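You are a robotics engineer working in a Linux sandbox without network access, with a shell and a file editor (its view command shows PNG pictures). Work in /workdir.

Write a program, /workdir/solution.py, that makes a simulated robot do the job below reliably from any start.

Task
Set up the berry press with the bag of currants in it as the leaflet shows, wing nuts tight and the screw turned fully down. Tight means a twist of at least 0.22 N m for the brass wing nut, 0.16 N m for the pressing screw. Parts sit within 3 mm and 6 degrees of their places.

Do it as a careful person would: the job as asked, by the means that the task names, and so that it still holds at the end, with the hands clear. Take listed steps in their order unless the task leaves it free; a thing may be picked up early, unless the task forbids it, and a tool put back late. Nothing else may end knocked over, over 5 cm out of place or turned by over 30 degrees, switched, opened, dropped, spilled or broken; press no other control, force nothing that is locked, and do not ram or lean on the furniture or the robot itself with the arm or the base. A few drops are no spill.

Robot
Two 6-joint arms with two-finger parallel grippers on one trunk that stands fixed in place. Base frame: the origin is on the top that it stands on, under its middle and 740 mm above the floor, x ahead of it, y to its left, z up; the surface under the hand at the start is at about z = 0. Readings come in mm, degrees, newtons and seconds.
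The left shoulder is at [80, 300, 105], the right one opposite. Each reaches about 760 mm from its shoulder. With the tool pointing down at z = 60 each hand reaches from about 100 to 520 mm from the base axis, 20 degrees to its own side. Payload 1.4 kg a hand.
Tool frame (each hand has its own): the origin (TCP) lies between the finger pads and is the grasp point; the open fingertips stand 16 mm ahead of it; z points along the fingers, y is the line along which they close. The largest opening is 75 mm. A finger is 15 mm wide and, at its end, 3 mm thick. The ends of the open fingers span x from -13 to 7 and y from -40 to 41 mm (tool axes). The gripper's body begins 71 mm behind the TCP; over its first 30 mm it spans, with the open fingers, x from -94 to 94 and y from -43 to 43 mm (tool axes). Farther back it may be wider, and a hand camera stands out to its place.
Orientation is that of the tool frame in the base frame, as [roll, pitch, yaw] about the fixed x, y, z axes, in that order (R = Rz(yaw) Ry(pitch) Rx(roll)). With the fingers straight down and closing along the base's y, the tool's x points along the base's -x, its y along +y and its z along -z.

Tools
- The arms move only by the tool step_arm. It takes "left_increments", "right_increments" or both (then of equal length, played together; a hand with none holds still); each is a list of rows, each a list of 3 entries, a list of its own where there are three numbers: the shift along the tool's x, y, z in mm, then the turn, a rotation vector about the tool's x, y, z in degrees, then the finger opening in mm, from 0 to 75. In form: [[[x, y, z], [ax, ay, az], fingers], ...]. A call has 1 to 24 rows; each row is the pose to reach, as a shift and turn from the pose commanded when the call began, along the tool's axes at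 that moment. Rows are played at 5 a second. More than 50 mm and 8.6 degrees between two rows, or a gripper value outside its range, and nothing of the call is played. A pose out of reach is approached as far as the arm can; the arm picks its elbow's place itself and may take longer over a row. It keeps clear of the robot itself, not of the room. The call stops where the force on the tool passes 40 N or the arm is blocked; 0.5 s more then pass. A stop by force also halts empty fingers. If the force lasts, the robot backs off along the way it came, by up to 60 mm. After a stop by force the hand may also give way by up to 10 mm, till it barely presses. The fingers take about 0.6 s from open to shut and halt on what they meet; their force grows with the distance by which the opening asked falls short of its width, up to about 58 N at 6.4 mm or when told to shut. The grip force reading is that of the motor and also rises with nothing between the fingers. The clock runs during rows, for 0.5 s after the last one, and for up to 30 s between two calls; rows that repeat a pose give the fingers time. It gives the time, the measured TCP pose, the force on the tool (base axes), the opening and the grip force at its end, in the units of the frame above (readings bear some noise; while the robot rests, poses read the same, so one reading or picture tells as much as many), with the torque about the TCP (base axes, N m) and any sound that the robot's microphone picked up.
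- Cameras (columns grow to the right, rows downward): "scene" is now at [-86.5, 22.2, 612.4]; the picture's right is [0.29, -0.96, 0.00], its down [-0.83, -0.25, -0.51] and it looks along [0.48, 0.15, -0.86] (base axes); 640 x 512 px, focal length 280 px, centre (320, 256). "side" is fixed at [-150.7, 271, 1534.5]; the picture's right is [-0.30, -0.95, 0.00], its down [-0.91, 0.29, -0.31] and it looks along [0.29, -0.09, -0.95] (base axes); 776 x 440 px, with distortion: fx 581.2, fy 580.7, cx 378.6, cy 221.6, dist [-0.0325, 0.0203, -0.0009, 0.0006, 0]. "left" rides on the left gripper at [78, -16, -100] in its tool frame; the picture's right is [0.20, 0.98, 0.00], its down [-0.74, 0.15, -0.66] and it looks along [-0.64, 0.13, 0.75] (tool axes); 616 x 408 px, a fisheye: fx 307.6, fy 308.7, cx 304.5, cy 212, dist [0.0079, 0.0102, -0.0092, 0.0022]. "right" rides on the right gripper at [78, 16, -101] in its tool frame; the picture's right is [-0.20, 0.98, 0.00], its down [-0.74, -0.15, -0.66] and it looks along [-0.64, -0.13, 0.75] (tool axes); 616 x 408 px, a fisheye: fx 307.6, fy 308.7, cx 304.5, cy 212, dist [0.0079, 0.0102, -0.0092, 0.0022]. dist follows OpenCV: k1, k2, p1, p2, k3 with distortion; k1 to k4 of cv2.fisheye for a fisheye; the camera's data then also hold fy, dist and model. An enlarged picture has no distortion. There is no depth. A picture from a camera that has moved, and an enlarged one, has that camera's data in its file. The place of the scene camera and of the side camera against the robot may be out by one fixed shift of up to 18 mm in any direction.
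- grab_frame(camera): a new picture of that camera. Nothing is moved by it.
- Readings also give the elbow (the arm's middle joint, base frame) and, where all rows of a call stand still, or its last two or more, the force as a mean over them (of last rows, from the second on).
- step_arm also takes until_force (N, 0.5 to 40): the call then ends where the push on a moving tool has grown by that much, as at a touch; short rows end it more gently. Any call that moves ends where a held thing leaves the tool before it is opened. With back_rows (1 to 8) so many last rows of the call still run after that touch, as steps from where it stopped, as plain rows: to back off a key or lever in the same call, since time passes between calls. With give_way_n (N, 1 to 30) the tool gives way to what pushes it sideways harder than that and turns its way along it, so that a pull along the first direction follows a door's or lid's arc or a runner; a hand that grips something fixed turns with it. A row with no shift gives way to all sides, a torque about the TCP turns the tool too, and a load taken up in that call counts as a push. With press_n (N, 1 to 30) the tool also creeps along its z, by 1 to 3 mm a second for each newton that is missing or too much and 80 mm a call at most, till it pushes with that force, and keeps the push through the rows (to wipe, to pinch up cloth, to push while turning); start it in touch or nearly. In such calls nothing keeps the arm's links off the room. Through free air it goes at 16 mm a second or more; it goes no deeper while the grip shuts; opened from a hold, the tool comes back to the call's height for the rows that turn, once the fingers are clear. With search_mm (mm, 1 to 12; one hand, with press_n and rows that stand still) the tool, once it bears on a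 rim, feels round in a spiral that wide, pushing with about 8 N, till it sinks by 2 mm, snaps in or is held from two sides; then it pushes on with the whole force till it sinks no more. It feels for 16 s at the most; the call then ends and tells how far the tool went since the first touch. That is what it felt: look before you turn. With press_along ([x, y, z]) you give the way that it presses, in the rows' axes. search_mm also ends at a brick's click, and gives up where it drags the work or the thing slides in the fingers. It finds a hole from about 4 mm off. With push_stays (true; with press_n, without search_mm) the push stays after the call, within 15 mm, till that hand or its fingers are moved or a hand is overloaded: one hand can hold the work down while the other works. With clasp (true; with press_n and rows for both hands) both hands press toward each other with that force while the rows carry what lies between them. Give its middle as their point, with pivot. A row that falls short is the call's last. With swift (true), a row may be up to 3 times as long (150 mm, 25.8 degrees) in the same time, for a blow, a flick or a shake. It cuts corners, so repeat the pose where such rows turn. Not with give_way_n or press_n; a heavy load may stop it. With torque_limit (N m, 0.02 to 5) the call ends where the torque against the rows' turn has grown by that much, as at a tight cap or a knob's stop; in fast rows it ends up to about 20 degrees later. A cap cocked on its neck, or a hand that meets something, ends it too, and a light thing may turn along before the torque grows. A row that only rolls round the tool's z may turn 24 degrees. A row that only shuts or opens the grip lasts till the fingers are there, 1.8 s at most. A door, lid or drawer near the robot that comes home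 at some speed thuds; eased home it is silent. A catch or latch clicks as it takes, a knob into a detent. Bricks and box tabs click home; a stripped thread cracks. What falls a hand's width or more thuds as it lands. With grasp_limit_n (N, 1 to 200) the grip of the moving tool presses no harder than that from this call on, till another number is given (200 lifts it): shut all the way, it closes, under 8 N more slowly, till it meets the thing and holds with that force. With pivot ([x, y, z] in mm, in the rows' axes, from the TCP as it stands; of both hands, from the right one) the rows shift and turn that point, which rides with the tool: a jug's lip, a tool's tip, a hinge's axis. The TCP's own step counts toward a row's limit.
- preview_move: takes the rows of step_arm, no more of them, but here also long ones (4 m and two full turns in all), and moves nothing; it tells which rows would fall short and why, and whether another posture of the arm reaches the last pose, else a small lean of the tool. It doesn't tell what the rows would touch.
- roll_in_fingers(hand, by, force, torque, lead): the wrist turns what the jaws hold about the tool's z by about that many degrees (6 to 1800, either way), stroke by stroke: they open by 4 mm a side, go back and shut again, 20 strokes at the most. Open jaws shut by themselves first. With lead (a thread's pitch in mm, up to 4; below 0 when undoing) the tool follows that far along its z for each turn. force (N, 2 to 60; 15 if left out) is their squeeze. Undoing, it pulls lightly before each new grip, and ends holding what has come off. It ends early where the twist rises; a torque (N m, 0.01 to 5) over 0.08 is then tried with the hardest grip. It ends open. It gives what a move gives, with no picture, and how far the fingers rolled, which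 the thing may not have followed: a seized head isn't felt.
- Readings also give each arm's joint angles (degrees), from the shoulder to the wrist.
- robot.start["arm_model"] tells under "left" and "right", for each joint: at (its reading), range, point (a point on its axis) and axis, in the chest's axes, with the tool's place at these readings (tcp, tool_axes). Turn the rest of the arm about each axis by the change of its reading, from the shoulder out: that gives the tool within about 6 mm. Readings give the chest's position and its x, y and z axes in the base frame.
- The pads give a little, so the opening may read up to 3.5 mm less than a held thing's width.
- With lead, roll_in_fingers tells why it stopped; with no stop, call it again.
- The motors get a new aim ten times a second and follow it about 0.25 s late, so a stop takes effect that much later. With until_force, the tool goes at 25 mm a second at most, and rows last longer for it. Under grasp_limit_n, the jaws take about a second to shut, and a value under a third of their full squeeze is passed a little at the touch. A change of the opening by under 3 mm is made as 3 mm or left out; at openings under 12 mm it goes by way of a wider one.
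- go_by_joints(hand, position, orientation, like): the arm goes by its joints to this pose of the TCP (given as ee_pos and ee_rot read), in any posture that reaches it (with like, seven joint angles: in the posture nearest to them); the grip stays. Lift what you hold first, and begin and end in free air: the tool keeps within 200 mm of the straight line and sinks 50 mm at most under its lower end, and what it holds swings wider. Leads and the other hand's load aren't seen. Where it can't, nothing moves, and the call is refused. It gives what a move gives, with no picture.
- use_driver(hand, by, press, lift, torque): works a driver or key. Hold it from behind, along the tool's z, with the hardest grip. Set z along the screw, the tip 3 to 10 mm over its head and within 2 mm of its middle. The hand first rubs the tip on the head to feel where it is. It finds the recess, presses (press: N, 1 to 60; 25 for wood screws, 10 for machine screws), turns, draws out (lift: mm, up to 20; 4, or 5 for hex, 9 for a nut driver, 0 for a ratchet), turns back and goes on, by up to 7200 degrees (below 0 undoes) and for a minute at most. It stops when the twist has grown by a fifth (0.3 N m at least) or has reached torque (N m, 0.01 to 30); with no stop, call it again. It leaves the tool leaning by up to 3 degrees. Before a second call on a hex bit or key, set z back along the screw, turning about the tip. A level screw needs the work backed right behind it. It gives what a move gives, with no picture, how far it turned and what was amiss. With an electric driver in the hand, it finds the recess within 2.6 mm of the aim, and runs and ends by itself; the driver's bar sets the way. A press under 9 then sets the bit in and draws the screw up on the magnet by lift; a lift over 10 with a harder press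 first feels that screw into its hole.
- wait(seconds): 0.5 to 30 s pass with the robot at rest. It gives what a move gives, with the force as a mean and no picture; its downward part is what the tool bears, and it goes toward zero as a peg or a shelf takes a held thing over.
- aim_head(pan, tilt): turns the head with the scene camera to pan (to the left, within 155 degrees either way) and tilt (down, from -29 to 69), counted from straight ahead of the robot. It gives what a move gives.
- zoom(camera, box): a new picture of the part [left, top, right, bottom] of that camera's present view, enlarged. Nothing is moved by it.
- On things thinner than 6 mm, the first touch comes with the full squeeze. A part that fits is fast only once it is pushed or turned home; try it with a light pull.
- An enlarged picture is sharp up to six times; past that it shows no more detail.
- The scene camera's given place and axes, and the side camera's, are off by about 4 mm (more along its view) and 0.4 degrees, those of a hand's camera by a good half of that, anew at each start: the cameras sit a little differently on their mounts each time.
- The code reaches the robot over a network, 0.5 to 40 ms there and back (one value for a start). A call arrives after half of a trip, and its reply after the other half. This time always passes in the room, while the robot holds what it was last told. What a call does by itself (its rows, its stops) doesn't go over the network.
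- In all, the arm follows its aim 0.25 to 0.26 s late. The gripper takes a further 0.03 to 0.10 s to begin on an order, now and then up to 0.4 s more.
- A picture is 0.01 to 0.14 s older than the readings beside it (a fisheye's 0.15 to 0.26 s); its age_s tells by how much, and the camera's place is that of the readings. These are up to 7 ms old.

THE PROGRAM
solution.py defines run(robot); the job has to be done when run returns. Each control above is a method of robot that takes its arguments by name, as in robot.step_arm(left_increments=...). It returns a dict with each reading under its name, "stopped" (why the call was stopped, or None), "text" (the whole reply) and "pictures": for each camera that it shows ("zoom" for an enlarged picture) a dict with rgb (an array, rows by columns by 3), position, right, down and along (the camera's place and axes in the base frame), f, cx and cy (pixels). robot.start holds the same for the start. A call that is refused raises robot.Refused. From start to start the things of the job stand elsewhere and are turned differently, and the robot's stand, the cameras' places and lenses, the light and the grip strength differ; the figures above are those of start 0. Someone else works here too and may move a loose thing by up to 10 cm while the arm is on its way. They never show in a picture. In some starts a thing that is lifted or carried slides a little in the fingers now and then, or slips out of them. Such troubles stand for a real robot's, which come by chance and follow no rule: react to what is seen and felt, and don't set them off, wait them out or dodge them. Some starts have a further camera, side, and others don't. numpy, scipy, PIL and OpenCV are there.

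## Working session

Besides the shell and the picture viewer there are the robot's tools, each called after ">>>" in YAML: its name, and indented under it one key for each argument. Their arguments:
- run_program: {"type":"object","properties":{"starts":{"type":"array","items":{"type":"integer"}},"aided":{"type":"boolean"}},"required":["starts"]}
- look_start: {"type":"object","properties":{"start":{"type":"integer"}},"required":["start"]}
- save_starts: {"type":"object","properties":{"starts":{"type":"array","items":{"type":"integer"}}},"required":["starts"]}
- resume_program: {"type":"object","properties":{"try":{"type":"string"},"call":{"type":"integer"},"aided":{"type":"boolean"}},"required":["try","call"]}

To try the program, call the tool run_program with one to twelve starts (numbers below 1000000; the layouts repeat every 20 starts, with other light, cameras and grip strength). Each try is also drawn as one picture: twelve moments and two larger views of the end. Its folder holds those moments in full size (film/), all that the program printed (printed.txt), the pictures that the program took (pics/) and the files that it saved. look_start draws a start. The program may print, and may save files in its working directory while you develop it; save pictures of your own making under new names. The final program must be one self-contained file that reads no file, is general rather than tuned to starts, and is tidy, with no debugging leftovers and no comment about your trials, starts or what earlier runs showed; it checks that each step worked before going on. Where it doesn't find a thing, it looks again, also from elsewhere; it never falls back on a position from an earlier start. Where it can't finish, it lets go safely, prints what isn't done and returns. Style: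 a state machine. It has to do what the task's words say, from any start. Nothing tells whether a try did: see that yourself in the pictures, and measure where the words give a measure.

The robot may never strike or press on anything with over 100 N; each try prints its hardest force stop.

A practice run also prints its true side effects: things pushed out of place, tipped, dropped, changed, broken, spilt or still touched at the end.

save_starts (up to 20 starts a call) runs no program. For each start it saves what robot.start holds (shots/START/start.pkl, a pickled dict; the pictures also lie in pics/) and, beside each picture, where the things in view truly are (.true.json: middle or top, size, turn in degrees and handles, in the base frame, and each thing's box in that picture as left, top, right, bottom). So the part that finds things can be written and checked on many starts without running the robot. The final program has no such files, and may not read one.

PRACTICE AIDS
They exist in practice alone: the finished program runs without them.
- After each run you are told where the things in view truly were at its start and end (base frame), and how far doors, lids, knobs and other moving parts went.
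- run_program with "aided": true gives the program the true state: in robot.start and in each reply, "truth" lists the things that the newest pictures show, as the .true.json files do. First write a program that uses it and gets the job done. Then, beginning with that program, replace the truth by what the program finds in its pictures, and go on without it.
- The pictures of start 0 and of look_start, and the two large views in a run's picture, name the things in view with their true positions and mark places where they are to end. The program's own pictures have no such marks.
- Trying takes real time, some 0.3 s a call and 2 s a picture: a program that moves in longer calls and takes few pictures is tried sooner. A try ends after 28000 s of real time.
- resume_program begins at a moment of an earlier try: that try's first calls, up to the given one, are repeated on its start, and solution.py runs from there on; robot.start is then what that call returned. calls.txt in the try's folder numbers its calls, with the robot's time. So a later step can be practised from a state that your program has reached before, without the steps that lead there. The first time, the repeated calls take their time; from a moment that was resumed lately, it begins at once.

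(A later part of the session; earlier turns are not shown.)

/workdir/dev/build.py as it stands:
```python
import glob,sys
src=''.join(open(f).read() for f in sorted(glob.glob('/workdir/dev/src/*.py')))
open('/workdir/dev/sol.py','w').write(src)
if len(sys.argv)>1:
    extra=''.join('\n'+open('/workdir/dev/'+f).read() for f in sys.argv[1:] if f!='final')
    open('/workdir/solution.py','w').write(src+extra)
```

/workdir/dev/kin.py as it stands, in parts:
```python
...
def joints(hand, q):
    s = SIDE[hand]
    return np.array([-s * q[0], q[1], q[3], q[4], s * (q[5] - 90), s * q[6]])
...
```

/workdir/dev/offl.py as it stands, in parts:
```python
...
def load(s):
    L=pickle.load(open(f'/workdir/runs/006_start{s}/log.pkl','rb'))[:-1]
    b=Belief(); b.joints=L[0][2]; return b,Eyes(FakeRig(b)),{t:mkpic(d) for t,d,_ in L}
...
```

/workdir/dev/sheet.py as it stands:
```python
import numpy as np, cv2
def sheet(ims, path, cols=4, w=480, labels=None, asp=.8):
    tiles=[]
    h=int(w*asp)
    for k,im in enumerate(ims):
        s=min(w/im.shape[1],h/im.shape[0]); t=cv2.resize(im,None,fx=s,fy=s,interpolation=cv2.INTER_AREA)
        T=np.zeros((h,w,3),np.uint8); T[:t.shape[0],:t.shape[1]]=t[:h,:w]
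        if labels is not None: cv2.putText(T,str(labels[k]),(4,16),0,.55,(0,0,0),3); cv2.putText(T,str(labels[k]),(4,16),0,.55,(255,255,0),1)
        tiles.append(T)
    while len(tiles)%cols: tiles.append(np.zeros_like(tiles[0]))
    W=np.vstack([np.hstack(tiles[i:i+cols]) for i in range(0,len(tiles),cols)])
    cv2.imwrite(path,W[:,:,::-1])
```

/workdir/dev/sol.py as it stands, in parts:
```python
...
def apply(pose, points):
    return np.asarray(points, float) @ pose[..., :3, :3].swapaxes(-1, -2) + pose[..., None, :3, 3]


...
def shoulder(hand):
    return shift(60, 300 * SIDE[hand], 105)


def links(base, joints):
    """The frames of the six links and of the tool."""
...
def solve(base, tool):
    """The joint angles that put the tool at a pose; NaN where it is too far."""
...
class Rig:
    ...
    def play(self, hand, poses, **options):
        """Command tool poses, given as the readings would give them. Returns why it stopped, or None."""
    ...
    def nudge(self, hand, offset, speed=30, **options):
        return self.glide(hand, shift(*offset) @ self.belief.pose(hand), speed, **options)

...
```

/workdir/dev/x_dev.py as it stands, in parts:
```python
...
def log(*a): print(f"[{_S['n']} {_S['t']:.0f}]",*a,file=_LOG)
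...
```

>>> run_program:
  starts: [0,3,7,10]

```text
start 0: the program ran to its end; ended at 327 s after 266 calls; force stops 0; side effects: none; picture: runs/009_start0/film.png
truly, at the start (base frame, mm): wooden drain grid middle [413.0, 452.0, 8.0], turned -98.0 degrees; stave basket half middle [258.0, 351.0, 45.0], turned 93.0 degrees; stave basket half middle [253.0, 495.0, 45.0], turned 85.0 degrees; brass-headed pin middle [248.0, -223.0, 47.0], turned -80.0 degrees; brass-headed pin middle [258.0, -279.0, 47.0], turned -80.0 degrees; tied bag of currants middle [484.0, 250.0, 37.0], turned 4.0 degrees; green pressing disc middle [298.0, -83.0, 14.0], turned 94.0 degrees; green yoke middle [535.0, -211.0, 9.0], turned -88.0 degrees; brass wing nut middle [68.0, -123.0, 11.0], turned 105.0 degrees; brass wing nut middle [414.0, -279.0, 11.0], turned 6.0 degrees; pressing screw middle [510.0, -7.0, 10.0], turned -31.0 degrees; pin holder middle [291.0, -245.0, 20.0], turned -80.0 degrees; berry press leaflet middle [703.0, 104.0, 133.0], turned -90.0 degrees
truly, at the end (base frame, mm): wooden drain grid middle [350.0, 150.0, 38.0], turned 90.0 degrees; stave basket half middle [350.0, 124.0, 81.0], turned 91.0 degrees; stave basket half middle [350.0, 176.0, 81.0], turned -90.0 degrees; brass-headed pin middle [277.0, 150.0, 94.0], turned -47.0 degrees; brass-headed pin middle [555.0, 194.0, 6.0], turned 91.0 degrees; tied bag of currants middle [350.0, 150.0, 83.0], turned 4.0 degrees; green pressing disc middle [348.0, 150.0, 112.0], turned 125.0 degrees; green yoke middle [349.0, 150.0, 153.0], turned -90.0 degrees; brass wing nut middle [68.0, -123.0, 11.0], turned 105.0 degrees; brass wing nut middle [414.0, -279.0, 11.0], turned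 6.0 degrees; pressing screw middle [510.0, -7.0, 10.0], turned -31.0 degrees; berry press leaflet middle [703.0, 104.0, 133.0], turned -90.0 degrees; pin holder middle [291.0, -245.0, 20.0], turned -80.0 degrees
done ['grid', 'left half', 'right half', 'front pin', 'back pin', 'bag', 'disc', 'yoke'] sim 327 wall 453 calls 266

start 3: the program ran to its end; ended at 306 s after 233 calls; force stops 0; side effects: none; picture: runs/009_start3/film.png
truly, at the start (base frame, mm): wooden drain grid middle [427.0, 254.0, 8.0], turned -73.0 degrees; stave basket half middle [264.0, 232.0, 45.0], turned 56.0 degrees; stave basket half middle [321.0, 458.0, 45.0], turned -28.0 degrees; brass-headed pin middle [192.0, -333.0, 47.0], turned -81.0 degrees; brass-headed pin middle [201.0, -388.0, 47.0], turned -81.0 degrees; tied bag of currants middle [499.0, 80.0, 37.0], turned 71.0 degrees; green pressing disc middle [219.0, -129.0, 14.0], turned -80.0 degrees; green yoke middle [434.0, -194.0, 9.0], turned -106.0 degrees; brass wing nut middle [530.0, -205.0, 11.0], turned -25.0 degrees; brass wing nut middle [207.0, 119.0, 11.0], turned -75.0 degrees; pressing screw middle [308.0, -379.0, 10.0], turned 11.0 degrees; pin holder middle [234.0, -354.0, 20.0], turned -81.0 degrees; berry press leaflet middle [694.0, 48.0, 133.0], turned -86.0 degrees; must basin middle [690.0, 530.0, 43.0], turned -90.0 degrees
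truly, at the end (base frame, mm): wooden drain grid middle [350.0, 50.0, 38.0], turned -90.0 degrees; stave basket half middle [350.0, 24.0, 81.0], turned 91.0 degrees; stave basket half middle [349.0, 77.0, 81.0], turned -89.0 degrees; brass-headed pin middle [421.0, 52.0, 94.0], turned -75.0 degrees; brass-headed pin middle [277.0, 50.0, 94.0], turned 33.0 degrees; tied bag of currants middle [350.0, 50.0, 83.0], turned 70.0 degrees; green pressing disc middle [235.0, -74.0, 14.0], turned -76.0 degrees; green yoke middle [434.0, -194.0, 9.0], turned -106.0 degrees; brass wing nut middle [530.0, -205.0, 11.0], turned -25.0 degrees; brass wing nut middle [207.0, 119.0, 11.0], turned -75.0 degrees; pressing screw middle [308.0, -379.0, 10.0], turned 11.0 degrees; pin holder middle [234.0, -354.0, 20.0], turned -81.0 degrees
Trouble('the left arm was stopped: stopped in row 10 (left hand): the held thing left the tool; the commanded pose is now the measured one')
done ['grid', 'left half', 'right half', 'front pin', 'back pin', 'bag'] sim 306 wall 414 calls 233

start 7: the program ran to its end; ended at 323 s after 268 calls; force stops 0; side effects: none; picture: runs/009_start7/film.png
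truly, at the start (base frame, mm): wooden drain grid middle [501.0, -200.0, 8.0], turned 142.0 degrees; stave basket half middle [180.0, -154.0, 45.0], turned 121.0 degrees; stave basket half middle [262.0, 71.0, 45.0], turned 80.0 degrees; brass-headed pin middle [272.0, -610.0, 47.0], turned -99.0 degrees; brass-headed pin middle [263.0, -666.0, 47.0], turned -99.0 degrees; tied bag of currants middle [484.0, 195.0, 37.0], turned -147.0 degrees; green pressing disc middle [200.0, -389.0, 14.0], turned 31.0 degrees; green yoke middle [497.0, -670.0, 9.0], turned 135.0 degrees; brass wing nut middle [378.0, -465.0, 11.0], turned -103.0 degrees; brass wing nut middle [550.0, -373.0, 11.0], turned -142.0 degrees; pressing screw middle [96.0, -614.0, 10.0], turned -101.0 degrees; pin holder middle [305.0, -644.0, 20.0], turned -99.0 degrees; must basin middle [690.0, 230.0, 43.0], turned -90.0 degrees
truly, at the end (base frame, mm): wooden drain grid middle [350.0, -250.0, 38.0], turned -91.0 degrees; stave basket half middle [352.0, -277.0, 81.0], turned 93.0 degrees; stave basket half middle [349.0, -224.0, 81.0], turned -88.0 degrees; brass-headed pin middle [278.0, -253.0, 94.0], turned -45.0 degrees; brass-headed pin middle [422.0, -247.0, 94.0], turned -47.0 degrees; tied bag of currants middle [355.0, -250.0, 83.0], turned -175.0 degrees; green pressing disc middle [350.0, -251.0, 112.0], turned 108.0 degrees; green yoke middle [349.0, -250.0, 153.0], turned -90.0 degrees; brass wing nut middle [378.0, -465.0, 11.0], turned -103.0 degrees; brass wing nut middle [550.0, -373.0, 11.0], turned -142.0 degrees; pressing screw middle [96.0, -614.0, 10.0], turned -101.0 degrees; berry press leaflet middle [708.0, -271.0, 133.0], turned -89.0 degrees; pin holder middle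 [305.0, -644.0, 20.0], turned -99.0 degrees
done ['grid', 'left half', 'right half', 'front pin', 'back pin', 'bag', 'disc', 'yoke'] sim 323 wall 463 calls 268

start 10: the program ran to its end; ended at 388 s after 309 calls; force stops 0; side effects: none; picture: runs/009_start10/film.png
truly, at the start (base frame, mm): wooden drain grid middle [342.0, 195.0, 8.0], turned 96.0 degrees; stave basket half middle [165.0, 72.0, 45.0], turned -33.0 degrees; stave basket half middle [260.0, 353.0, 45.0], turned 38.0 degrees; brass-headed pin middle [244.0, -353.0, 47.0], turned -107.0 degrees; brass-headed pin middle [228.0, -407.0, 47.0], turned -107.0 degrees; tied bag of currants middle [522.0, 116.0, 37.0], turned 1.0 degrees; green pressing disc middle [158.0, -104.0, 14.0], turned 32.0 degrees; green yoke middle [487.0, -424.0, 9.0], turned 73.0 degrees; brass wing nut middle [323.0, -516.0, 11.0], turned -129.0 degrees; brass wing nut middle [259.0, -274.0, 11.0], turned -137.0 degrees; pressing screw middle [300.0, -399.0, 49.0], turned -107.0 degrees; pin holder middle [273.0, -391.0, 20.0], turned -107.0 degrees; must basin middle [690.0, 430.0, 43.0], turned -90.0 degrees; berry press leaflet middle [691.0, -11.0, 133.0], turned -88.0 degrees
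truly, at the end (base frame, mm): wooden drain grid middle [350.0, -50.0, 38.0], turned 91.0 degrees; stave basket half middle [349.0, -24.0, 81.0], turned -90.0 degrees; stave basket half middle [349.0, -77.0, 81.0], turned 90.0 degrees; brass-headed pin middle [421.0, -50.0, 94.0], turned -75.0 degrees; brass-headed pin middle [277.0, -50.0, 94.0], turned -47.0 degrees; tied bag of currants middle [351.0, -50.0, 83.0], turned -30.0 degrees; green pressing disc middle [349.0, -50.0, 112.0], turned 17.0 degrees; green yoke middle [350.0, -51.0, 153.0], turned 90.0 degrees; brass wing nut middle [323.0, -516.0, 11.0], turned -129.0 degrees; brass wing nut middle [259.0, -274.0, 11.0], turned -137.0 degrees; pressing screw middle [300.0, -399.0, 49.0], turned -107.0 degrees; berry press leaflet middle [691.0, -11.0, 133.0], turned -88.0 degrees; pin holder middle [273.0, -391.0, 20.0], turned -107.0 degrees
done ['grid', 'left half', 'right half', 'front pin', 'back pin', 'bag', 'disc', 'yoke'] sim 388 wall 514 calls 309
```

```bash
cd /workdir/runs; cat > /workdir/dev/lg <<'E'
#!/bin/bash
# lg run from to [grep -v pattern]
awk -v a=$2 -v b=$3 '{n=substr($1,2)+0} n>=a && n<=b' /workdir/runs/$1/log.txt | grep -vE "${4:-ZZZZ}" | sed 's/> step_arm />/; s/  */ /g; s/| -*0.0 -*0.0 -*0.0 g/g/; s/stopped in row/STOP/; s/the force on the tool changed by as much as was asked.*/force/; s/ | on [a-z]* [-0-9. ]*|/ |/' | cut -c1-${W:-200}
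E
chmod +x /workdir/dev/lg; grep "==" 009_start0/log.txt | cut -c1-90 | grep -E "approach|release" | sed 's/wall.*//'; echo; /workdir/dev/lg 009_start0 170 198 "see l press|see r press"
```

```text
[54 82] == approach | grid grid left lean 8 w56.7 cost 2.6 final True 
[77 111] == release | grid grid  
[80 114] == approach | left half half 1 left lean 16 w6.4 cost 1.8 final True 
[99 141] == release | left half half 1  
[103 145] == approach | right half half 2 left lean 24 w6.4 cost 1.4 final True 
[135 176] == release | right half half 2  
[138 180] == approach | front pin pin 2 left lean 40 w14.8 cost 2.0 final True 
[157 202] == release | front pin pin 2  
[160 205] == approach | back pin pin 1 left lean 48 w14.8 cost 3.5 final True 
[182 229] == release | back pin pin 1  
[185 232] == approach | bag bag left lean 24 w17 cost 0.9 final True 
[207 258] == release | bag bag  
[211 262] == approach | disc disc left lean 16 w35.6 cost 0.7 final True 
[234 287] == release | disc disc  
[238 291] == approach | yoke yoke right lean 40 w33.8 cost 4.0 final True 
[263 324] == release | yoke yoke  

[170 216] see l pin 1 OK q0.85 n138 inn 3.6 0.3 -0.2 0.0 -0.7 1.4 | at 260.2 -280.4 50.1
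[170 216] == carry | back pin pin 1 wall 291
[171 222] >l 24r 146.7 316.4 -292.8 | -61.0 1.3 -52.6 g0 @ 411.7 143.7 221.9 F -0.4 -0.2 0.9 M 0.01 -0.03 0.03 gap 13.5 36.6 
[172 222] see l pin 1 OK q0.91 n137 inn -0.6 0.0 1.0 0.2 -1.8 -5.5 | press 72.5 0.6 130.7 0.5 -1.3 15.6
[172 222] see l half 1 OK q0.69 n150 inn -0.0 -0.1 -0.0 -0.7 0.4 -1.2 | press -0.0 -0.4 36.4 0.2 0.1 90.5
[172 222] see l half 2 OK q0.68 n31 inn 0.4 0.7 -0.2 1.1 -0.3 0.5 | press 0.3 -0.6 36.1 -0.4 -0.3 -89.4
[172 222] == fit | back pin pin 1 wall 298
[173 223] >l 3r 8.0 0.8 8.8 | 0.4 1.4 -0.1 g0 @ 412.1 145.7 209.7 F 0.4 -0.3 0.7 M 0.02 0.03 0.04 gap 13.5 36.6 
[174 223] see l pin 1 OK q0.83 n135 inn 0.5 -0.0 0.3 0.4 -3.0 1.7 | press 71.4 1.6 118.4 0.3 -0.4 15.5
[174 223] see l half 1 OK q0.64 n220 inn 0.5 -0.4 -0.4 -0.7 -0.1 -0.7 | press -0.2 -0.5 36.4 0.2 0.1 90.4
[174 223] see l half 2 OK q0.73 n49 inn 0.4 0.7 -0.5 0.9 -1.3 -0.1 | press 0.3 -0.5 36.1 -0.4 -0.3 -89.4
[175 224] >l 2r -0.8 -1.1 -0.2 | 0.3 0.3 -0.1 g0 @ 413.3 144.7 210.3 F -2.4 2.0 -2.6 M 0.06 0.01 0.01 gap 13.5 37.1 
[176 224] see l pin 1 OK q0.85 n133 inn 0.1 -0.1 -0.7 -0.0 1.4 -4.8 | press 72.7 0.2 118.4 0.1 -0.2 15.5
[176 224] see l half 1 OK q0.62 n228 inn 0.1 0.0 -0.3 -0.5 -0.3 -0.3 | press -0.3 -0.7 36.4 0.2 0.1 90.4
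[176 224] see l half 2 OK q0.65 n47 inn 0.7 1.0 -1.0 1.0 -1.2 0.1 | press 0.4 -0.4 36.1 -0.4 -0.3 -89.4
[177 225] >l 2r 0.5 0.1 -0.9 | 0.1 0.2 -0.0 g0 @ 413.6 143.6 210.8 F -0.9 -0.4 1.4 M 0.00 -0.03 -0.02 gap 13.5 37.2 
[178 225] see l pin 1 OK q0.89 n132 inn 0.2 0.2 -0.2 -0.3 1.4 1.9 | press 71.9 -2.0 119.0 -0.6 0.9 15.2
[178 225] see l half 1 OK q0.65 n237 inn 0.1 0.0 0.1 -0.3 -0.3 -0.1 | press -0.4 -0.7 36.4 0.2 0.1 90.4
[178 225] see l half 2 OK q0.82 n45 inn 0.2 1.4 -1.2 1.0 -1.4 -0.4 | press 0.5 -0.3 36.1 -0.4 -0.3 -89.5
[179 226] >l 2r 1.2 1.1 -0.9 | -0.5 -1.0 0.2 g0 @ 410.8 143.9 209.0 F 3.2 -2.4 1.0 M -0.01 0.01 -0.05 gap 13.5 36.4 
[180 226] see l pin 1 OK q0.84 n129 inn 0.1 0.1 -0.9 -0.4 4.1 2.1 | press 68.6 -0.6 116.9 -0.1 1.9 15.4
[180 226] see l half 1 OK q0.66 n215 inn -0.4 0.1 -0.2 -0.4 -0.2 -0.2 | press -0.6 -1.0 36.4 0.2 0.0 90.3
[180 226] see l half 2 OK q0.74 n49 inn 1.5 0.7 -1.0 0.8 -0.8 0.1 | press 0.4 -0.7 36.1 -0.4 -0.3 -89.7
[181 229] >l 10r 23.5 -1.0 25.1 g0 until_force=10 @ 432.7 150.4 200.1 F -1.8 2.0 -2.2 M 0.03 -0.03 0.04 gap 13.5 36.8 STOP 10 (left hand): force
[182 229] see l pin 1 NO q0.25 n133 inn 0.3 -0.6 0.6 -0.8 -1.6 -1.3 | press 102.1 8.8 109.5 0.1 -5.7 18.3
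[182 229] see l half 1 OK q0.70 n170 inn -0.3 1.7 -0.2 -0.5 0.1 -1.3 | press -1.3 -1.1 36.4 0.2 0.0 90.2
[182 229] see l half 2 OK q0.64 n20 inn -0.4 0.4 -0.8 -0.2 -0.0 -0.0 | press 0.1 -0.8 36.0 -0.4 -0.3 -89.7
[182 229] == release | back pin pin 1 wall 313
[183 230] >l 1r 0.0 -0.0 0.0 g29 @ 432.2 150.4 199.5 F 1.1 -0.3 0.8 M 0.03 -0.02 0.05 gap 28.6 0.1 heard: thud
[184 232] >l 5r -18.3 -1.0 -35.2 | 0.0 0.1 -0.0 g29 @ 415.3 142.7 231.8 F 1.4 -0.2 -1.4 M 0.00 0.02 -0.02 gap 28.6 0.0 
[185 232] see l pin 1 NO q0.27 n65 inn 0.7 4.0 5.2 -0.7 -1.4 -0.1 | press 103.6 9.6 52.8 0.0 0.0 18.3
[185 232] see l half 1 OK q0.79 n60 inn -0.5 -0.5 0.9 -1.2 -0.4 -0.7 | press -0.8 -1.0 36.4 0.2 0.0 90.3
[185 232] see l half 2 NO | press 0.1 -0.8 36.0 -0.4 -0.3 -89.7
[185 232] == plan | bag pin 1 wall 317
[185 232] == approach | bag bag left lean 24 w17 cost 0.9 final True wall 317
[186 235] >l 10r 37.7 94.6 137.7 | 29.0 26.2 39.4 g37 @ 471.1 256.8 119.8 F -3.0 -0.1 -0.8 M 0.01 0.04 0.03 gap 36.7 0.1 
[187 235] see l bag OK q0.57 n292 inn 0.9 0.6 -0.4 -0.1 -0.2 0.6 | at 483.4 249.9 0.0
[187 235] == grasp | bag bag wall 320
[188 237] >l 5r 4.3 0.6 28.1 | 0.2 -0.2 0.5 g37 @ 480.1 253.6 92.0 F -4.6 0.5 -1.4 M 0.00 0.03 0.06 gap 36.7 0.2 
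[189 237] see l bag OK q0.55 n320 inn 1.2 -0.9 -0.4 -0.1 -0.0 0.1 | at 483.6 249.5 0.0
[190 238] >l 3r 3.7 -1.9 15.0 | 0.0 0.1 -0.2 g37 @ 481.1 250.2 78.2 F 0.4 0.1 0.6 M 0.00 0.03 0.01 gap 36.7 0.0 
[191 238] see l bag OK q0.52 n330 inn -0.0 -0.5 -0.3 0.2 -0.2 -0.6 | at 483.5 249.3 0.0
[192 239] >l 2r 0.3 0.3 1.6 | -0.3 -0.0 -0.5 g37 @ 482.2 250.0 75.9 F 1.4 -0.7 1.9 M -0.04 0.07 -0.01 gap 36.7 0.0 
[193 241] >l 3r 0.0 0.0 0.0 g0 grasp_limit_n=20 @ 482.7 249.9 75.4 F -2.5 0.1 0.8 M 0.04 -0.12 0.01 gap 17.0 18.4 
[194 243] >l 4r -10.9 0.6 -22.5 g0 @ 478.9 250.2 94.6 F 0.9 0.1 -5.2 M -0.04 -0.05 -0.04 gap 17.0 18.5 
[195 243] see l bag OK q0.51 n299 inn 0.3 0.2 0.1 0.2 -0.2 -0.1 | at 478.7 249.5 19.2
[195 243] == carry | bag bag wall 329
[196 248] >l 16r -1.1 -155.2 -141.4 | 0.3 -0.8 -0.6 g0 @ 345.5 148.7 222.0 F -2.7 1.3 -5.9 M -0.05 -0.03 -0.06 gap 17.0 18.3 
[197 248] see l bag OK q0.56 n295 inn 0.1 0.2 -0.1 -0.2 0.2 0.3 | press -1.8 0.8 145.4 0.6 -0.2 -29.8
[197 248] see l half 1 OK q0.58 n163 inn 0.5 2.5 2.4 1.2 -0.2 0.3 | press -0.7 -0.5 36.4 0.2 0.0 90.4
[197 248] see l half 2 OK q0.60 n134 inn -2.2 -3.4 2.7 -1.5 1.0 -0.8 | press -0.3 -0.9 36.1 -0.4 -0.3 -90.1
[197 248] == fit | bag bag wall 338
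[198 249] >l 4r 4.2 -0.5 13.5 | 0.6 0.1 -0.2 g0 @ 347.0 147.4 208.4 F 1.8 -1.0 -0.3 M 0.04 0.00 0.01 gap 17.0 17.7 
```

```bash
cd /workdir/runs; for s in 3 7 10; do awk '/== fit \| (front|back) pin/{p=1} /== plan/{p=0} p' 009_start$s/log.txt | grep -E "see . pin|step_arm" | sed 's/> step_arm />/; s/  */ /g; s/| -*0.0 -*0.0 -*0.0 g/g/; s/ | on [a-z]* [-0-9. ]*|/ |/; s/M .*gap [0-9. ]*//; s/ g0.*@/ @/; s/stopped in.*/STOP/' | cut -c1-130 | awk '/see/{sub(/.*\| press/,"   =>"); printf "%s\n",$0; next}{printf "%s",$0}' | cut -c1-150; echo; done | head -60; /workdir/dev/lg 009_start3 222 240 "press OK"
```

```text
[149 199] >r 4r 6.0 -2.2 15.3 | -0.1 -0.2 0.6 @ 269.1 56.6 213.3 F 2.7 5.5 3.4    => -70.0 -0.9 117.7 -0.2 -0.1 44.3
[151 201] >r 2r -1.7 1.7 -0.8 | -0.3 -0.1 0.2 @ 269.1 58.6 216.0 F -2.0 -3.0 -2.5    => -70.9 1.8 119.6 0.2 0.1 43.9
[153 202] >r 2r 1.3 1.1 0.5 | -0.0 0.1 -0.4 @ 267.5 58.1 213.2 F 0.4 -0.9 -2.6    => -71.2 1.1 116.9 0.1 -0.2 43.9
[155 203] >r 2r -1.4 1.4 -1.6 | -0.1 0.1 -0.4 @ 267.3 60.5 217.5 F -1.2 -3.9 -4.0    => -71.2 3.3 120.6 0.3 0.1 44.1
[157 206] >r 11r 18.4 -2.2 33.2 @ 266.7 59.5 178.6 F 2.6 3.3 1.5    => -71.2 1.4 82.3 0.4 -0.3 44.0
[159 209] >r 8r 11.8 -1.1 22.2 @ 265.8 59.8 153.2 F 3.6 4.1 1.5    => -74.1 -0.5 56.8 -0.1 1.3 44.2
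[161 210] >r 1r 0.0 0.0 0.0 g29 @ 265.4 59.4 152.8 F 2.4 3.8 1.6 [162 212] >r 5r -10.3 1.6 -38.5 g29 @ 259.7 54.8 192.5 F 1.0 0.6 -0.6    => -71.9 -0.
[180 246] >l 3r 7.2 0.3 8.7 | 0.0 -0.5 -0.4 @ 419.2 56.9 201.4 F 2.5 0.4 0.7    => 70.9 -0.6 117.3 -0.1 0.3 -74.9
[182 248] >l 2r -1.6 -0.9 -1.2 | 0.1 -0.2 0.2 @ 419.9 56.4 203.7 F -2.7 1.9 -3.6    => 72.9 0.3 119.0 0.3 0.3 -74.8
[184 249] >l 2r -0.1 -1.5 -0.1 | 0.2 -0.3 0.1 @ 418.7 55.8 203.0 F 4.2 -1.1 1.0    => 71.6 -0.4 117.9 -0.2 0.1 -75.0
[186 250] >l 2r -0.4 0.1 -0.8 | -0.2 -0.0 0.1 @ 418.7 55.8 203.0 F 2.6 -0.7 1.1    => 71.5 -0.4 118.0 -0.1 0.1 -75.0
[188 253] >l 10r 28.4 1.7 20.7 @ 420.3 55.9 169.6 F 0.0 -0.5 -0.4    => 73.2 -1.6 84.7 -0.5 -0.6 -75.0
[190 256] >l 9r 24.3 1.1 14.1 @ 419.4 58.1 142.5 F 2.7 -0.9 0.1    => 72.5 -1.1 57.3 -0.6 -1.2 -75.2
[192 257] >l 3r 0.7 1.8 1.4 | 0.1 0.0 -0.1 @ 419.8 58.7 141.6 F -0.6 -0.9 1.8 [193 258] >l 1r 0.0 0.0 0.0 g29 @ 419.6 58.5 141.8 F -0.4 -0.2 0.3 [194 

[157 199] >r 3r 0.5 -1.7 11.7 | 0.0 -1.0 0.5 @ 274.1 -253.2 205.0 F 1.9 0.8 1.3    => -71.4 -1.2 119.0 0.0 -0.5 0.5
[159 202] >r 11r 14.1 0.1 33.1 @ 275.1 -254.8 168.5 F 1.2 0.9 1.7    => -69.7 -2.9 82.5 0.3 -0.6 0.2
[161 205] >r 8r 11.4 1.0 23.0 @ 274.1 -253.8 142.3 F 1.5 0.9 2.4    => -72.6 -2.0 56.5 0.2 0.5 0.4
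[163 206] >r 3r 2.1 -0.4 0.4 | 0.0 -0.1 -0.2 @ 273.5 -253.6 142.0 F 2.8 1.4 1.4 [164 207] >r 1r 0.0 0.0 0.0 g29 @ 273.0 -253.3 142.0 F 2.1 -0.6 1.2 [1
[178 225] >r 4r 4.0 -0.6 11.6 | 0.4 -0.2 -0.0 @ 414.4 -249.2 201.7 F 3.7 0.6 2.6    => 69.1 1.2 117.2 0.3 0.0 1.2
[180 226] >r 2r -3.1 0.0 -0.7 | 0.3 0.0 0.0 @ 418.2 -249.2 205.0 F -4.1 0.3 -3.6    => 72.5 0.6 120.3 -0.0 0.4 0.9
[182 228] >r 2r 2.0 -0.1 0.8 | -0.0 -0.3 -0.1 @ 415.7 -249.0 202.3 F 3.8 0.3 2.6    => 68.3 0.4 117.5 -0.3 1.6 1.0
[184 229] >r 2r -1.3 0.0 -0.9 | -0.4 -1.7 0.0 @ 416.5 -249.6 203.2 F 4.0 1.6 1.8    => 72.9 0.2 118.6 0.1 -0.9 0.8
[186 232] >r 10r 15.5 0.2 31.9 @ 416.5 -250.2 169.2 F 3.3 1.0 0.9    => 72.5 0.2 84.3 0.3 -0.6 0.8
[188 234] >r 8r 12.3 0.2 24.5 @ 416.2 -249.1 141.1 F 4.5 1.1 1.9    => 71.5 1.3 56.5 0.0 -0.3 1.0
[190 236] >r 1r 0.0 0.0 0.0 g29 @ 416.4 -249.3 140.9 F 0.6 0.9 -0.5 [191 237] >r 5r -8.0 -0.4 -39.1 g29 @ 407.3 -250.0 180.8 F -4.0 -1.6 -2.6    => 72

[183 240] >r 4r 3.0 -1.9 12.4 | 0.4 -1.1 0.1 @ 272.8 -57.2 205.4 F 2.3 1.8 2.1    => -72.7 0.1 118.0 0.0 0.1 29.3
[185 241] >r 2r -1.6 -1.3 -0.7 | 0.2 -0.2 0.2 @ 273.8 -58.0 206.6 F 1.2 2.1 2.6    => -72.1 0.3 118.9 0.1 -0.3 29.3
[187 242] >r 2r -0.7 -0.6 0.6 | -0.0 0.3 0.0 @ 276.6 -58.4 207.5 F -2.1 -1.8 -3.6    => -70.4 -0.4 120.0 -0.1 0.5 29.2
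[189 243] >r 2r 1.6 1.1 1.1 | -0.1 -0.5 -0.2 @ 274.2 -57.5 204.9 F 1.5 3.0 3.2    => -71.6 0.9 117.6 -0.1 -0.4 29.3
[191 246] >r 10r 13.2 1.9 31.9 @ 273.6 -56.2 170.2 F 3.0 2.0 0.4    => -71.7 0.3 82.5 -0.3 -0.3 29.3
[193 248] >r 8r 10.5 0.2 23.9 @ 273.1 -55.9 144.2 F 0.9 1.8 0.7    => -73.8 -0.4 57.2 -0.4 0.9 29.3
[195 250] >r 3r 1.8 1.6 -0.9 | -0.1 0.2 -0.4 @ 272.3 -55.5 143.9 F 1.5 -0.5 -1.5 [196 251] >r 1r 0.0 0.0 0.0 g29 @ 272.0 -55.2 144.0 F 0.1 -0.1 -0.8 [
[210 268] >r 4r 7.2 1.3 12.7 | 1.1 -0.0 -0.2 @ 413.0 -54.4 204.9 F 2.8 2.8 2.5    => 71.1 -2.5 117.0 -0.3 0.6 -0.3
[212 269] >r 2r -0.8 1.1 -2.3 | -0.4 -0.6 0.0 @ 412.8 -52.8 206.5 F 2.3 1.5 0.7    => 71.5 0.1 118.5 0.0 0.2 -0.4
[214 270] >r 2r -0.1 -0.7 -0.6 | -0.1 -0.3 -0.2 @ 412.8 -52.8 206.6 F 1.9 2.2 -0.5    => 71.4 0.3 118.4 0.1 0.3 -0.4
[216 271] >r 2r 0.1 -0.7 -0.7 | -0.0 -0.3 -0.2 @ 412.2 -53.6 207.9 F 3.8 3.2 1.9    => 70.9 -0.6 119.2 -0.0 0.1 -0.4
[218 274] >r 11r 19.1 1.9 30.9 @ 413.4 -52.7 171.9 F 3.6 2.8 1.4    => 71.5 -0.5 83.5 -0.2 0.5 -0.3
[220 276] >r 8r 14.6 1.6 22.4 @ 412.8 -52.0 145.3 F 2.6 1.6 0.9    => 71.2 -0.4 57.4 -0.2 0.0 -0.2
[222 278] >r 3r -0.9 0.2 -1.5 | -0.1 0.2 0.1 @ 412.8 -51.7 145.7 F -0.3 -1.7 -3.4 [223 279] >r 1r 0.0 0.0 -0.0 g29 @ 413.1 -52.6 146.5 F 1.4 2.1 0.9 [

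[222 292] >l 5r -8.0 0.4 -39.1 g37 @ 344.8 55.5 161.0 F 0.2 -0.4 -1.0 M -0.05 -0.02 0.02 gap 37.5 0.1 
[223 292] see l bag OK q0.83 n158 inn -4.1 0.7 1.0 -0.0 -0.2 0.7 | press 0.1 0.3 46.5 -0.2 -0.2 -44.6
[223 292] see l half 1 OK q0.65 n494 inn 0.1 -0.3 -0.3 -0.5 -0.2 0.2 | press -0.9 1.2 36.6 0.3 -0.0 91.2
[223 292] see l half 2 OK q0.59 n367 inn -0.7 0.0 0.2 -0.2 -0.2 0.5 | press -0.7 0.2 36.3 -0.1 -0.2 -89.0
[223 292] == plan | disc bag wall 395
[223 292] == approach | disc disc left lean 16 w35.6 cost 0.7 final True wall 396
[224 294] >l 9r 15.3 -215.8 94.1 | 9.7 8.4 27.4 g52 @ 216.6 -119.4 72.1 F -0.8 5.7 -1.1 M 0.04 -0.02 -0.06 gap 51.5 0.0 
[225 294] see l disc OK q0.71 n397 inn 0.6 -2.4 0.4 -0.0 0.0 0.1 | at 217.6 -130.4 0.0
[225 294] == grasp | disc disc wall 399
[226 296] >l 5r 1.8 -3.8 24.9 | 0.1 -0.5 -0.2 g52 @ 214.0 -125.2 49.8 F 1.3 1.2 1.3 M 0.05 0.00 -0.02 gap 51.5 0.0 
[227 296] see l disc OK q0.71 n407 inn 0.1 -0.2 -0.4 0.2 -0.1 0.3 | at 217.5 -130.5 0.0
[228 298] >l 4r 2.6 0.1 18.3 | -0.0 0.0 0.1 g52 @ 214.4 -128.4 31.4 F -0.1 0.9 1.2 M 0.02 0.04 -0.03 gap 51.5 0.1 
[229 298] see l disc OK q0.62 n395 inn 0.1 0.3 0.0 0.1 -0.1 0.4 | at 217.6 -130.4 0.0
[230 299] >l 3r 0.0 0.0 0.0 g0 grasp_limit_n=30 @ 215.1 -128.7 30.6 F 0.5 -2.8 0.5 M 0.08 0.03 0.01 gap 37.5 26.4 
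[231 301] >l 4r -7.0 0.2 -24.0 g0 @ 214.9 -125.3 49.1 F -0.6 0.6 -7.5 M -0.03 -0.02 -0.03 gap 37.5 26.6 
[232 301] see l disc OK q0.56 n382 inn 0.1 0.2 0.4 0.0 -0.1 0.5 | at 216.9 -127.0 18.9
[232 301] == carry | disc disc wall 408
[233 306] >l 18r 88.9 181.3 -156.3 | -8.6 -0.6 -29.5 g0 @ 259.2 -50.2 200.4 F 0.0 -0.3 0.6 M 0.00 0.01 0.01 gap 0.0 0.1 STOP 10 (left hand): the held thing left the tool; the commanded pose is now the
[233 306] !! Trouble the left arm was stopped: STOP 10 (left hand): the held thing left the tool; the commanded pose is now the measured one
[233 306] Traceback (most recent call last):
```

```bash
cd /workdir/dev; cat > x_exp.py <<'E'
def exp(s):
    r=s.rig; b=s.belief; h=s.hand; rng=np.random.default_rng(1)
    r.nudge(h,(0,0,12)); q0=solve(shoulder(h),r.aim[h]); log('q0',q0); R=[]
    def go(qs,tag):
        r.play(h,links(shoulder(h),np.array(qs))[-1]); R.append((tag,np.array(qs),b.joints[h].copy(),r.read[h].copy(),r.aim[h].copy()))
    sg=np.array([1,1,1,-1,1,1])
    for k in range(24): q=q0+rng.normal(0,.3,6); go([q,q],'plain')
    for a in (.4,1.):
        for k in range(10): q=q0+rng.normal(0,.3,6); go([q-a*sg,q-a*sg,q-a*sg/2,q,q],f'side{a}')
    for k in range(10): q=q0+rng.normal(0,.3,6); go([q+.8*sg,q+.8*sg,q+.4*sg,q,q],'other')
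    for k in range(10): q=q0+rng.normal(0,.3,6); go([q-.8*sg,q+.5*sg,q-.3*sg,q+.15*sg,q-.05*sg,q,q],'dither')
    for k in range(10): q=q0+rng.normal(0,.3,6); go([q-sg*f for f in (.8,.7,.55,.4,.28,.18,.1,.05,.02,0,0)],'slow')
    _pk.dump((h,R),open('R.pkl','wb'))
E
echo '{"draw":1,"stop":8,"state":"exp","states":["calibrate","plan","approach","grasp","carry","fit","release","hunt","search"]}' > cfg.json; python3 build.py x_dev.py x_exp.py; cd ../runs; grep "== fit | back pin" 009_start{0,7}/log.txt; grep "== fit | front pin" 009_start3/log.txt
```

```text
009_start0/log.txt:[172 222] == fit | back pin pin 1  wall 298
009_start7/log.txt:[177 224] == fit | back pin pin 1  wall 303
[148 198] == fit | front pin pin 1  wall 261
```

>>> resume_program:
  try: "009_start0"
  call: 172

```text
start 0: the program ran to its end; ended at 339 s after 75 calls; force stops 0; side effects: berry pin is still touched; picture: runs/010_start0/film.png
truly, at the start (base frame, mm): wooden drain grid middle [413.0, 452.0, 8.0], turned -98.0 degrees; stave basket half middle [258.0, 351.0, 45.0], turned 93.0 degrees; stave basket half middle [253.0, 495.0, 45.0], turned 85.0 degrees; brass-headed pin middle [248.0, -223.0, 47.0], turned -80.0 degrees; brass-headed pin middle [258.0, -279.0, 47.0], turned -80.0 degrees; tied bag of currants middle [484.0, 250.0, 37.0], turned 4.0 degrees; green pressing disc middle [298.0, -83.0, 14.0], turned 94.0 degrees; green yoke middle [535.0, -211.0, 9.0], turned -88.0 degrees; brass wing nut middle [68.0, -123.0, 11.0], turned 105.0 degrees; brass wing nut middle [414.0, -279.0, 11.0], turned 6.0 degrees; pressing screw middle [510.0, -7.0, 10.0], turned -31.0 degrees; pin holder middle [291.0, -245.0, 20.0], turned -80.0 degrees;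 berry press leaflet middle [703.0, 104.0, 133.0], turned -90.0 degrees
truly, at the end (base frame, mm): wooden drain grid middle [350.0, 150.0, 38.0], turned 90.0 degrees; stave basket half middle [350.0, 124.0, 81.0], turned 90.0 degrees; stave basket half middle [350.0, 176.0, 81.0], turned -90.0 degrees; brass-headed pin middle [277.0, 150.0, 94.0], turned -47.0 degrees; brass-headed pin middle [418.0, 145.0, 185.0], turned -1.0 degrees; tied bag of currants middle [484.0, 250.0, 37.0], turned 4.0 degrees; green pressing disc middle [298.0, -83.0, 14.0], turned 94.0 degrees; green yoke middle [535.0, -211.0, 9.0], turned -88.0 degrees; brass wing nut middle [68.0, -123.0, 11.0], turned 105.0 degrees; brass wing nut middle [414.0, -279.0, 11.0], turned 6.0 degrees; pressing screw middle [510.0, -7.0, 10.0], turned -31.0 degrees; berry press leaflet middle [703.0, 104.0, 133.0], turned -90.0 degrees
done ['grid', 'left half', 'right half', 'front pin'] sim 338 wall 117 calls 247
```

>>> resume_program:
  try: "009_start3"
  call: 148

```text
start 3: the program ran to its end; ended at 316 s after 75 calls; force stops 0; side effects: berry pin is still touched; picture: runs/011_start3/film.png
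truly, at the start (base frame, mm): wooden drain grid middle [427.0, 254.0, 8.0], turned -73.0 degrees; stave basket half middle [264.0, 232.0, 45.0], turned 56.0 degrees; stave basket half middle [321.0, 458.0, 45.0], turned -28.0 degrees; brass-headed pin middle [192.0, -333.0, 47.0], turned -81.0 degrees; brass-headed pin middle [201.0, -388.0, 47.0], turned -81.0 degrees; tied bag of currants middle [499.0, 80.0, 37.0], turned 71.0 degrees; green pressing disc middle [219.0, -129.0, 14.0], turned -80.0 degrees; green yoke middle [434.0, -194.0, 9.0], turned -106.0 degrees; brass wing nut middle [530.0, -205.0, 11.0], turned -25.0 degrees; brass wing nut middle [207.0, 119.0, 11.0], turned -75.0 degrees; pressing screw middle [308.0, -379.0, 10.0], turned 11.0 degrees; pin holder middle [234.0, -354.0, 20.0], turned -81.0 degrees; berry press leaflet middle [694.0, 48.0, 133.0], turned -86.0 degrees; must basin middle [690.0, 530.0, 43.0], turned -90.0 degrees
truly, at the end (base frame, mm): wooden drain grid middle [350.0, 50.0, 38.0], turned -90.0 degrees; stave basket half middle [350.0, 25.0, 81.0], turned 89.0 degrees; stave basket half middle [351.0, 77.0, 81.0], turned -90.0 degrees; brass-headed pin middle [192.0, -333.0, 47.0], turned -81.0 degrees; brass-headed pin middle [280.0, 47.0, 192.0], turned 29.0 degrees; tied bag of currants middle [499.0, 80.0, 37.0], turned 71.0 degrees; green pressing disc middle [219.0, -129.0, 14.0], turned -80.0 degrees; green yoke middle [434.0, -194.0, 9.0], turned -106.0 degrees; brass wing nut middle [530.0, -205.0, 11.0], turned -25.0 degrees; brass wing nut middle [207.0, 119.0, 11.0], turned -75.0 degrees; pressing screw middle [308.0, -379.0, 10.0], turned 11.0 degrees; berry press leaflet middle [694.0, 48.0, 133.0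], turned -86.0 degrees
done ['grid', 'left half', 'right half'] sim 316 wall 141 calls 223
```

```bash
cd /workdir/dev; cat > t9.py <<'E'
from offl import *
import sys
for f in sys.argv[1:]:
    h,R=pickle.load(open(f'../runs/{f}/R.pkl','rb')); print(f,h,R[0][1][-1])
    tip=lambda T:apply(T,[[0,0,0]])[0]
    for tag in dict.fromkeys(r[0] for r in R):
        L=np.array([r[2]-r[1][-1] for r in R if r[0]==tag]); E=np.array([r[3][:3,3]-r[4][:3,3] for r in R if r[0]==tag])
        print(f'{tag:8s} mean',L.mean(0),'sd',L.std(0),'tip',E.mean(0),E.std(0))
    P=[r for r in R if r[0]=='plain']; d=np.diff([r[1][-1] for r in P],axis=0); L=np.array([r[2]-r[1][-1] for r in P])[1:]
    for j in (0,1,3): o=np.argsort(d[:,j]); print(j,' '.join(f'{a:.1f}:{b-L[:,j].mean():.2f}' for a,b in zip(d[o,j],L[o,j])))
E
python3 t9.py 010_start0 011_start3
```

```text
010_start0 left [-34.32   1.9   86.36  54.99  34.17  37.9 ]
plain    mean [ 0.05  0.18  0.08  0.12 -0.23  0.08] sd [0.1  0.16 0.21 0.19 0.22 0.19] tip [-0.22 -0.27 -2.07] [0.65 0.73 0.92]
side0.4  mean [-0.04  0.1   0.05  0.28 -0.34 -0.03] sd [0.09 0.09 0.2  0.19 0.14 0.11] tip [-1.16 -0.63 -1.8 ] [0.34 0.52 0.91]
side1.0  mean [-0.12  0.01  0.13  0.28 -0.4  -0.02] sd [0.07 0.11 0.17 0.17 0.1  0.09] tip [-1.75 -1.07 -1.78] [0.27 0.38 0.34]
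other    mean [ 0.08  0.25  0.3  -0.2  -0.06  0.27] sd [0.08 0.1  0.19 0.18 0.16 0.1 ] tip [ 0.67 -0.2  -3.05] [0.33 0.25 0.52]
dither   mean [-0.01  0.18  0.16  0.03 -0.28  0.04] sd [0.09 0.13 0.26 0.23 0.1  0.11] tip [-0.36 -0.8  -2.44] [0.3  0.64 0.51]
slow     mean [-0.07  0.06  0.27  0.   -0.35 -0.16] sd [0.06 0.12 0.16 0.11 0.09 0.12] tip [-0.96 -0.94 -2.42] [0.38 0.44 0.56]
0 -0.8:0.07 -0.8:0.13 -0.6:-0.16 -0.5:0.02 -0.3:-0.06 -0.3:0.14 -0.3:-0.07 -0.2:0.09 -0.1:0.00 -0.0:0.12 -0.0:0.03 0.0:0.14 0.1:0.02 0.1:-0.06 0.1:-0.07 0.1:-0.03 0.2:-0.09 0.2:-0.21 0.3:0.01 0.3:0.04 0.4:-0.09 0.6:0.14 1.4:-0.12
1 -0.6:0.16 -0.5:0.41 -0.5:-0.04 -0.4:0.13 -0.4:0.07 -0.2:-0.00 -0.2:0.29 -0.2:0.13 -0.1:0.03 -0.1:-0.02 -0.1:0.07 -0.1:0.05 -0.0:-0.02 -0.0:0.00 0.0:-0.25 0.1:-0.22 0.2:-0.15 0.2:-0.03 0.2:-0.12 0.3:-0.20 0.4:-0.01 0.6:-0.03 0.6:-0.26
3 -0.6:0.21 -0.3:0.01 -0.3:0.32 -0.3:0.17 -0.3:-0.03 -0.2:0.02 -0.1:0.16 -0.1:0.16 -0.1:0.08 -0.1:-0.03 -0.0:0.14 -0.0:0.15 0.0:-0.10 0.0:-0.12 0.1:0.21 0.1:-0.23 0.2:0.00 0.2:0.09 0.2:-0.14 0.4:-0.12 0.5:-0.32 0.7:-0.21 0.7:-0.45
011_start3 right [ 59.9   23.85  49.82  79.57  -3.42 -13.7 ]
plain    mean [ 0.09  0.04 -0.62  0.52  0.01 -0.01] sd [0.09 0.22 0.39 0.23 0.22 0.16] tip [-1.05 -0.41  2.18] [0.83 0.84 0.83]
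side0.4  mean [ 0.09 -0.07 -0.69  0.6  -0.12 -0.23] sd [0.11 0.21 0.35 0.16 0.11 0.13] tip [-1.05 -0.91  3.19] [0.89 0.58 0.43]
side1.0  mean [ 0.05 -0.09 -0.7   0.77 -0.21 -0.32] sd [0.07 0.28 0.45 0.25 0.08 0.13] tip [-1.   -1.74  3.18] [0.48 0.65 0.8 ]
other    mean [ 0.11  0.02 -0.42  0.29  0.28  0.2 ] sd [0.07 0.15 0.35 0.26 0.09 0.13] tip [-1.43  0.36  1.6 ] [0.33 0.44 0.89]
dither   mean [ 0.1  -0.01 -0.64  0.47 -0.03 -0.1 ] sd [0.07 0.22 0.39 0.2  0.08 0.11] tip [-1.   -0.26  2.72] [0.62 0.46 0.7 ]
slow     mean [ 0.1  -0.14 -0.33  0.47 -0.24 -0.32] sd [0.07 0.16 0.33 0.15 0.11 0.09] tip [-1.02 -1.23  2.05] [0.38 0.55 0.79]
0 -0.8:0.07 -0.8:-0.10 -0.6:0.09 -0.5:0.16 -0.3:0.01 -0.3:-0.02 -0.3:0.09 -0.2:0.07 -0.1:0.06 -0.0:0.12 -0.0:0.03 0.0:-0.11 0.1:0.00 0.1:-0.10 0.1:-0.07 0.1:0.13 0.2:-0.05 0.2:0.05 0.3:0.02 0.3:-0.15 0.4:-0.08 0.6:-0.08 1.4:-0.16
1 -0.6:0.04 -0.5:-0.03 -0.5:-0.03 -0.4:0.16 -0.4:0.37 -0.2:0.25 -0.2:-0.14 -0.2:0.14 -0.1:0.03 -0.1:-0.30 -0.1:-0.26 -0.1:0.09 -0.0:0.04 -0.0:0.18 0.0:0.05 0.1:0.28 0.2:-0.12 0.2:-0.25 0.2:0.29 0.3:-0.24 0.4:0.02 0.6:-0.10 0.6:-0.49
3 -0.6:0.25 -0.3:-0.04 -0.3:0.01 -0.3:0.03 -0.3:-0.07 -0.2:0.16 -0.1:0.11 -0.1:0.10 -0.1:0.53 -0.1:-0.20 -0.0:-0.18 -0.0:-0.20 0.0:0.04 0.0:0.15 0.1:-0.34 0.1:0.10 0.2:0.08 0.2:-0.09 0.2:-0.26 0.4:0.13 0.5:-0.56 0.7:-0.08 0.7:0.33
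```

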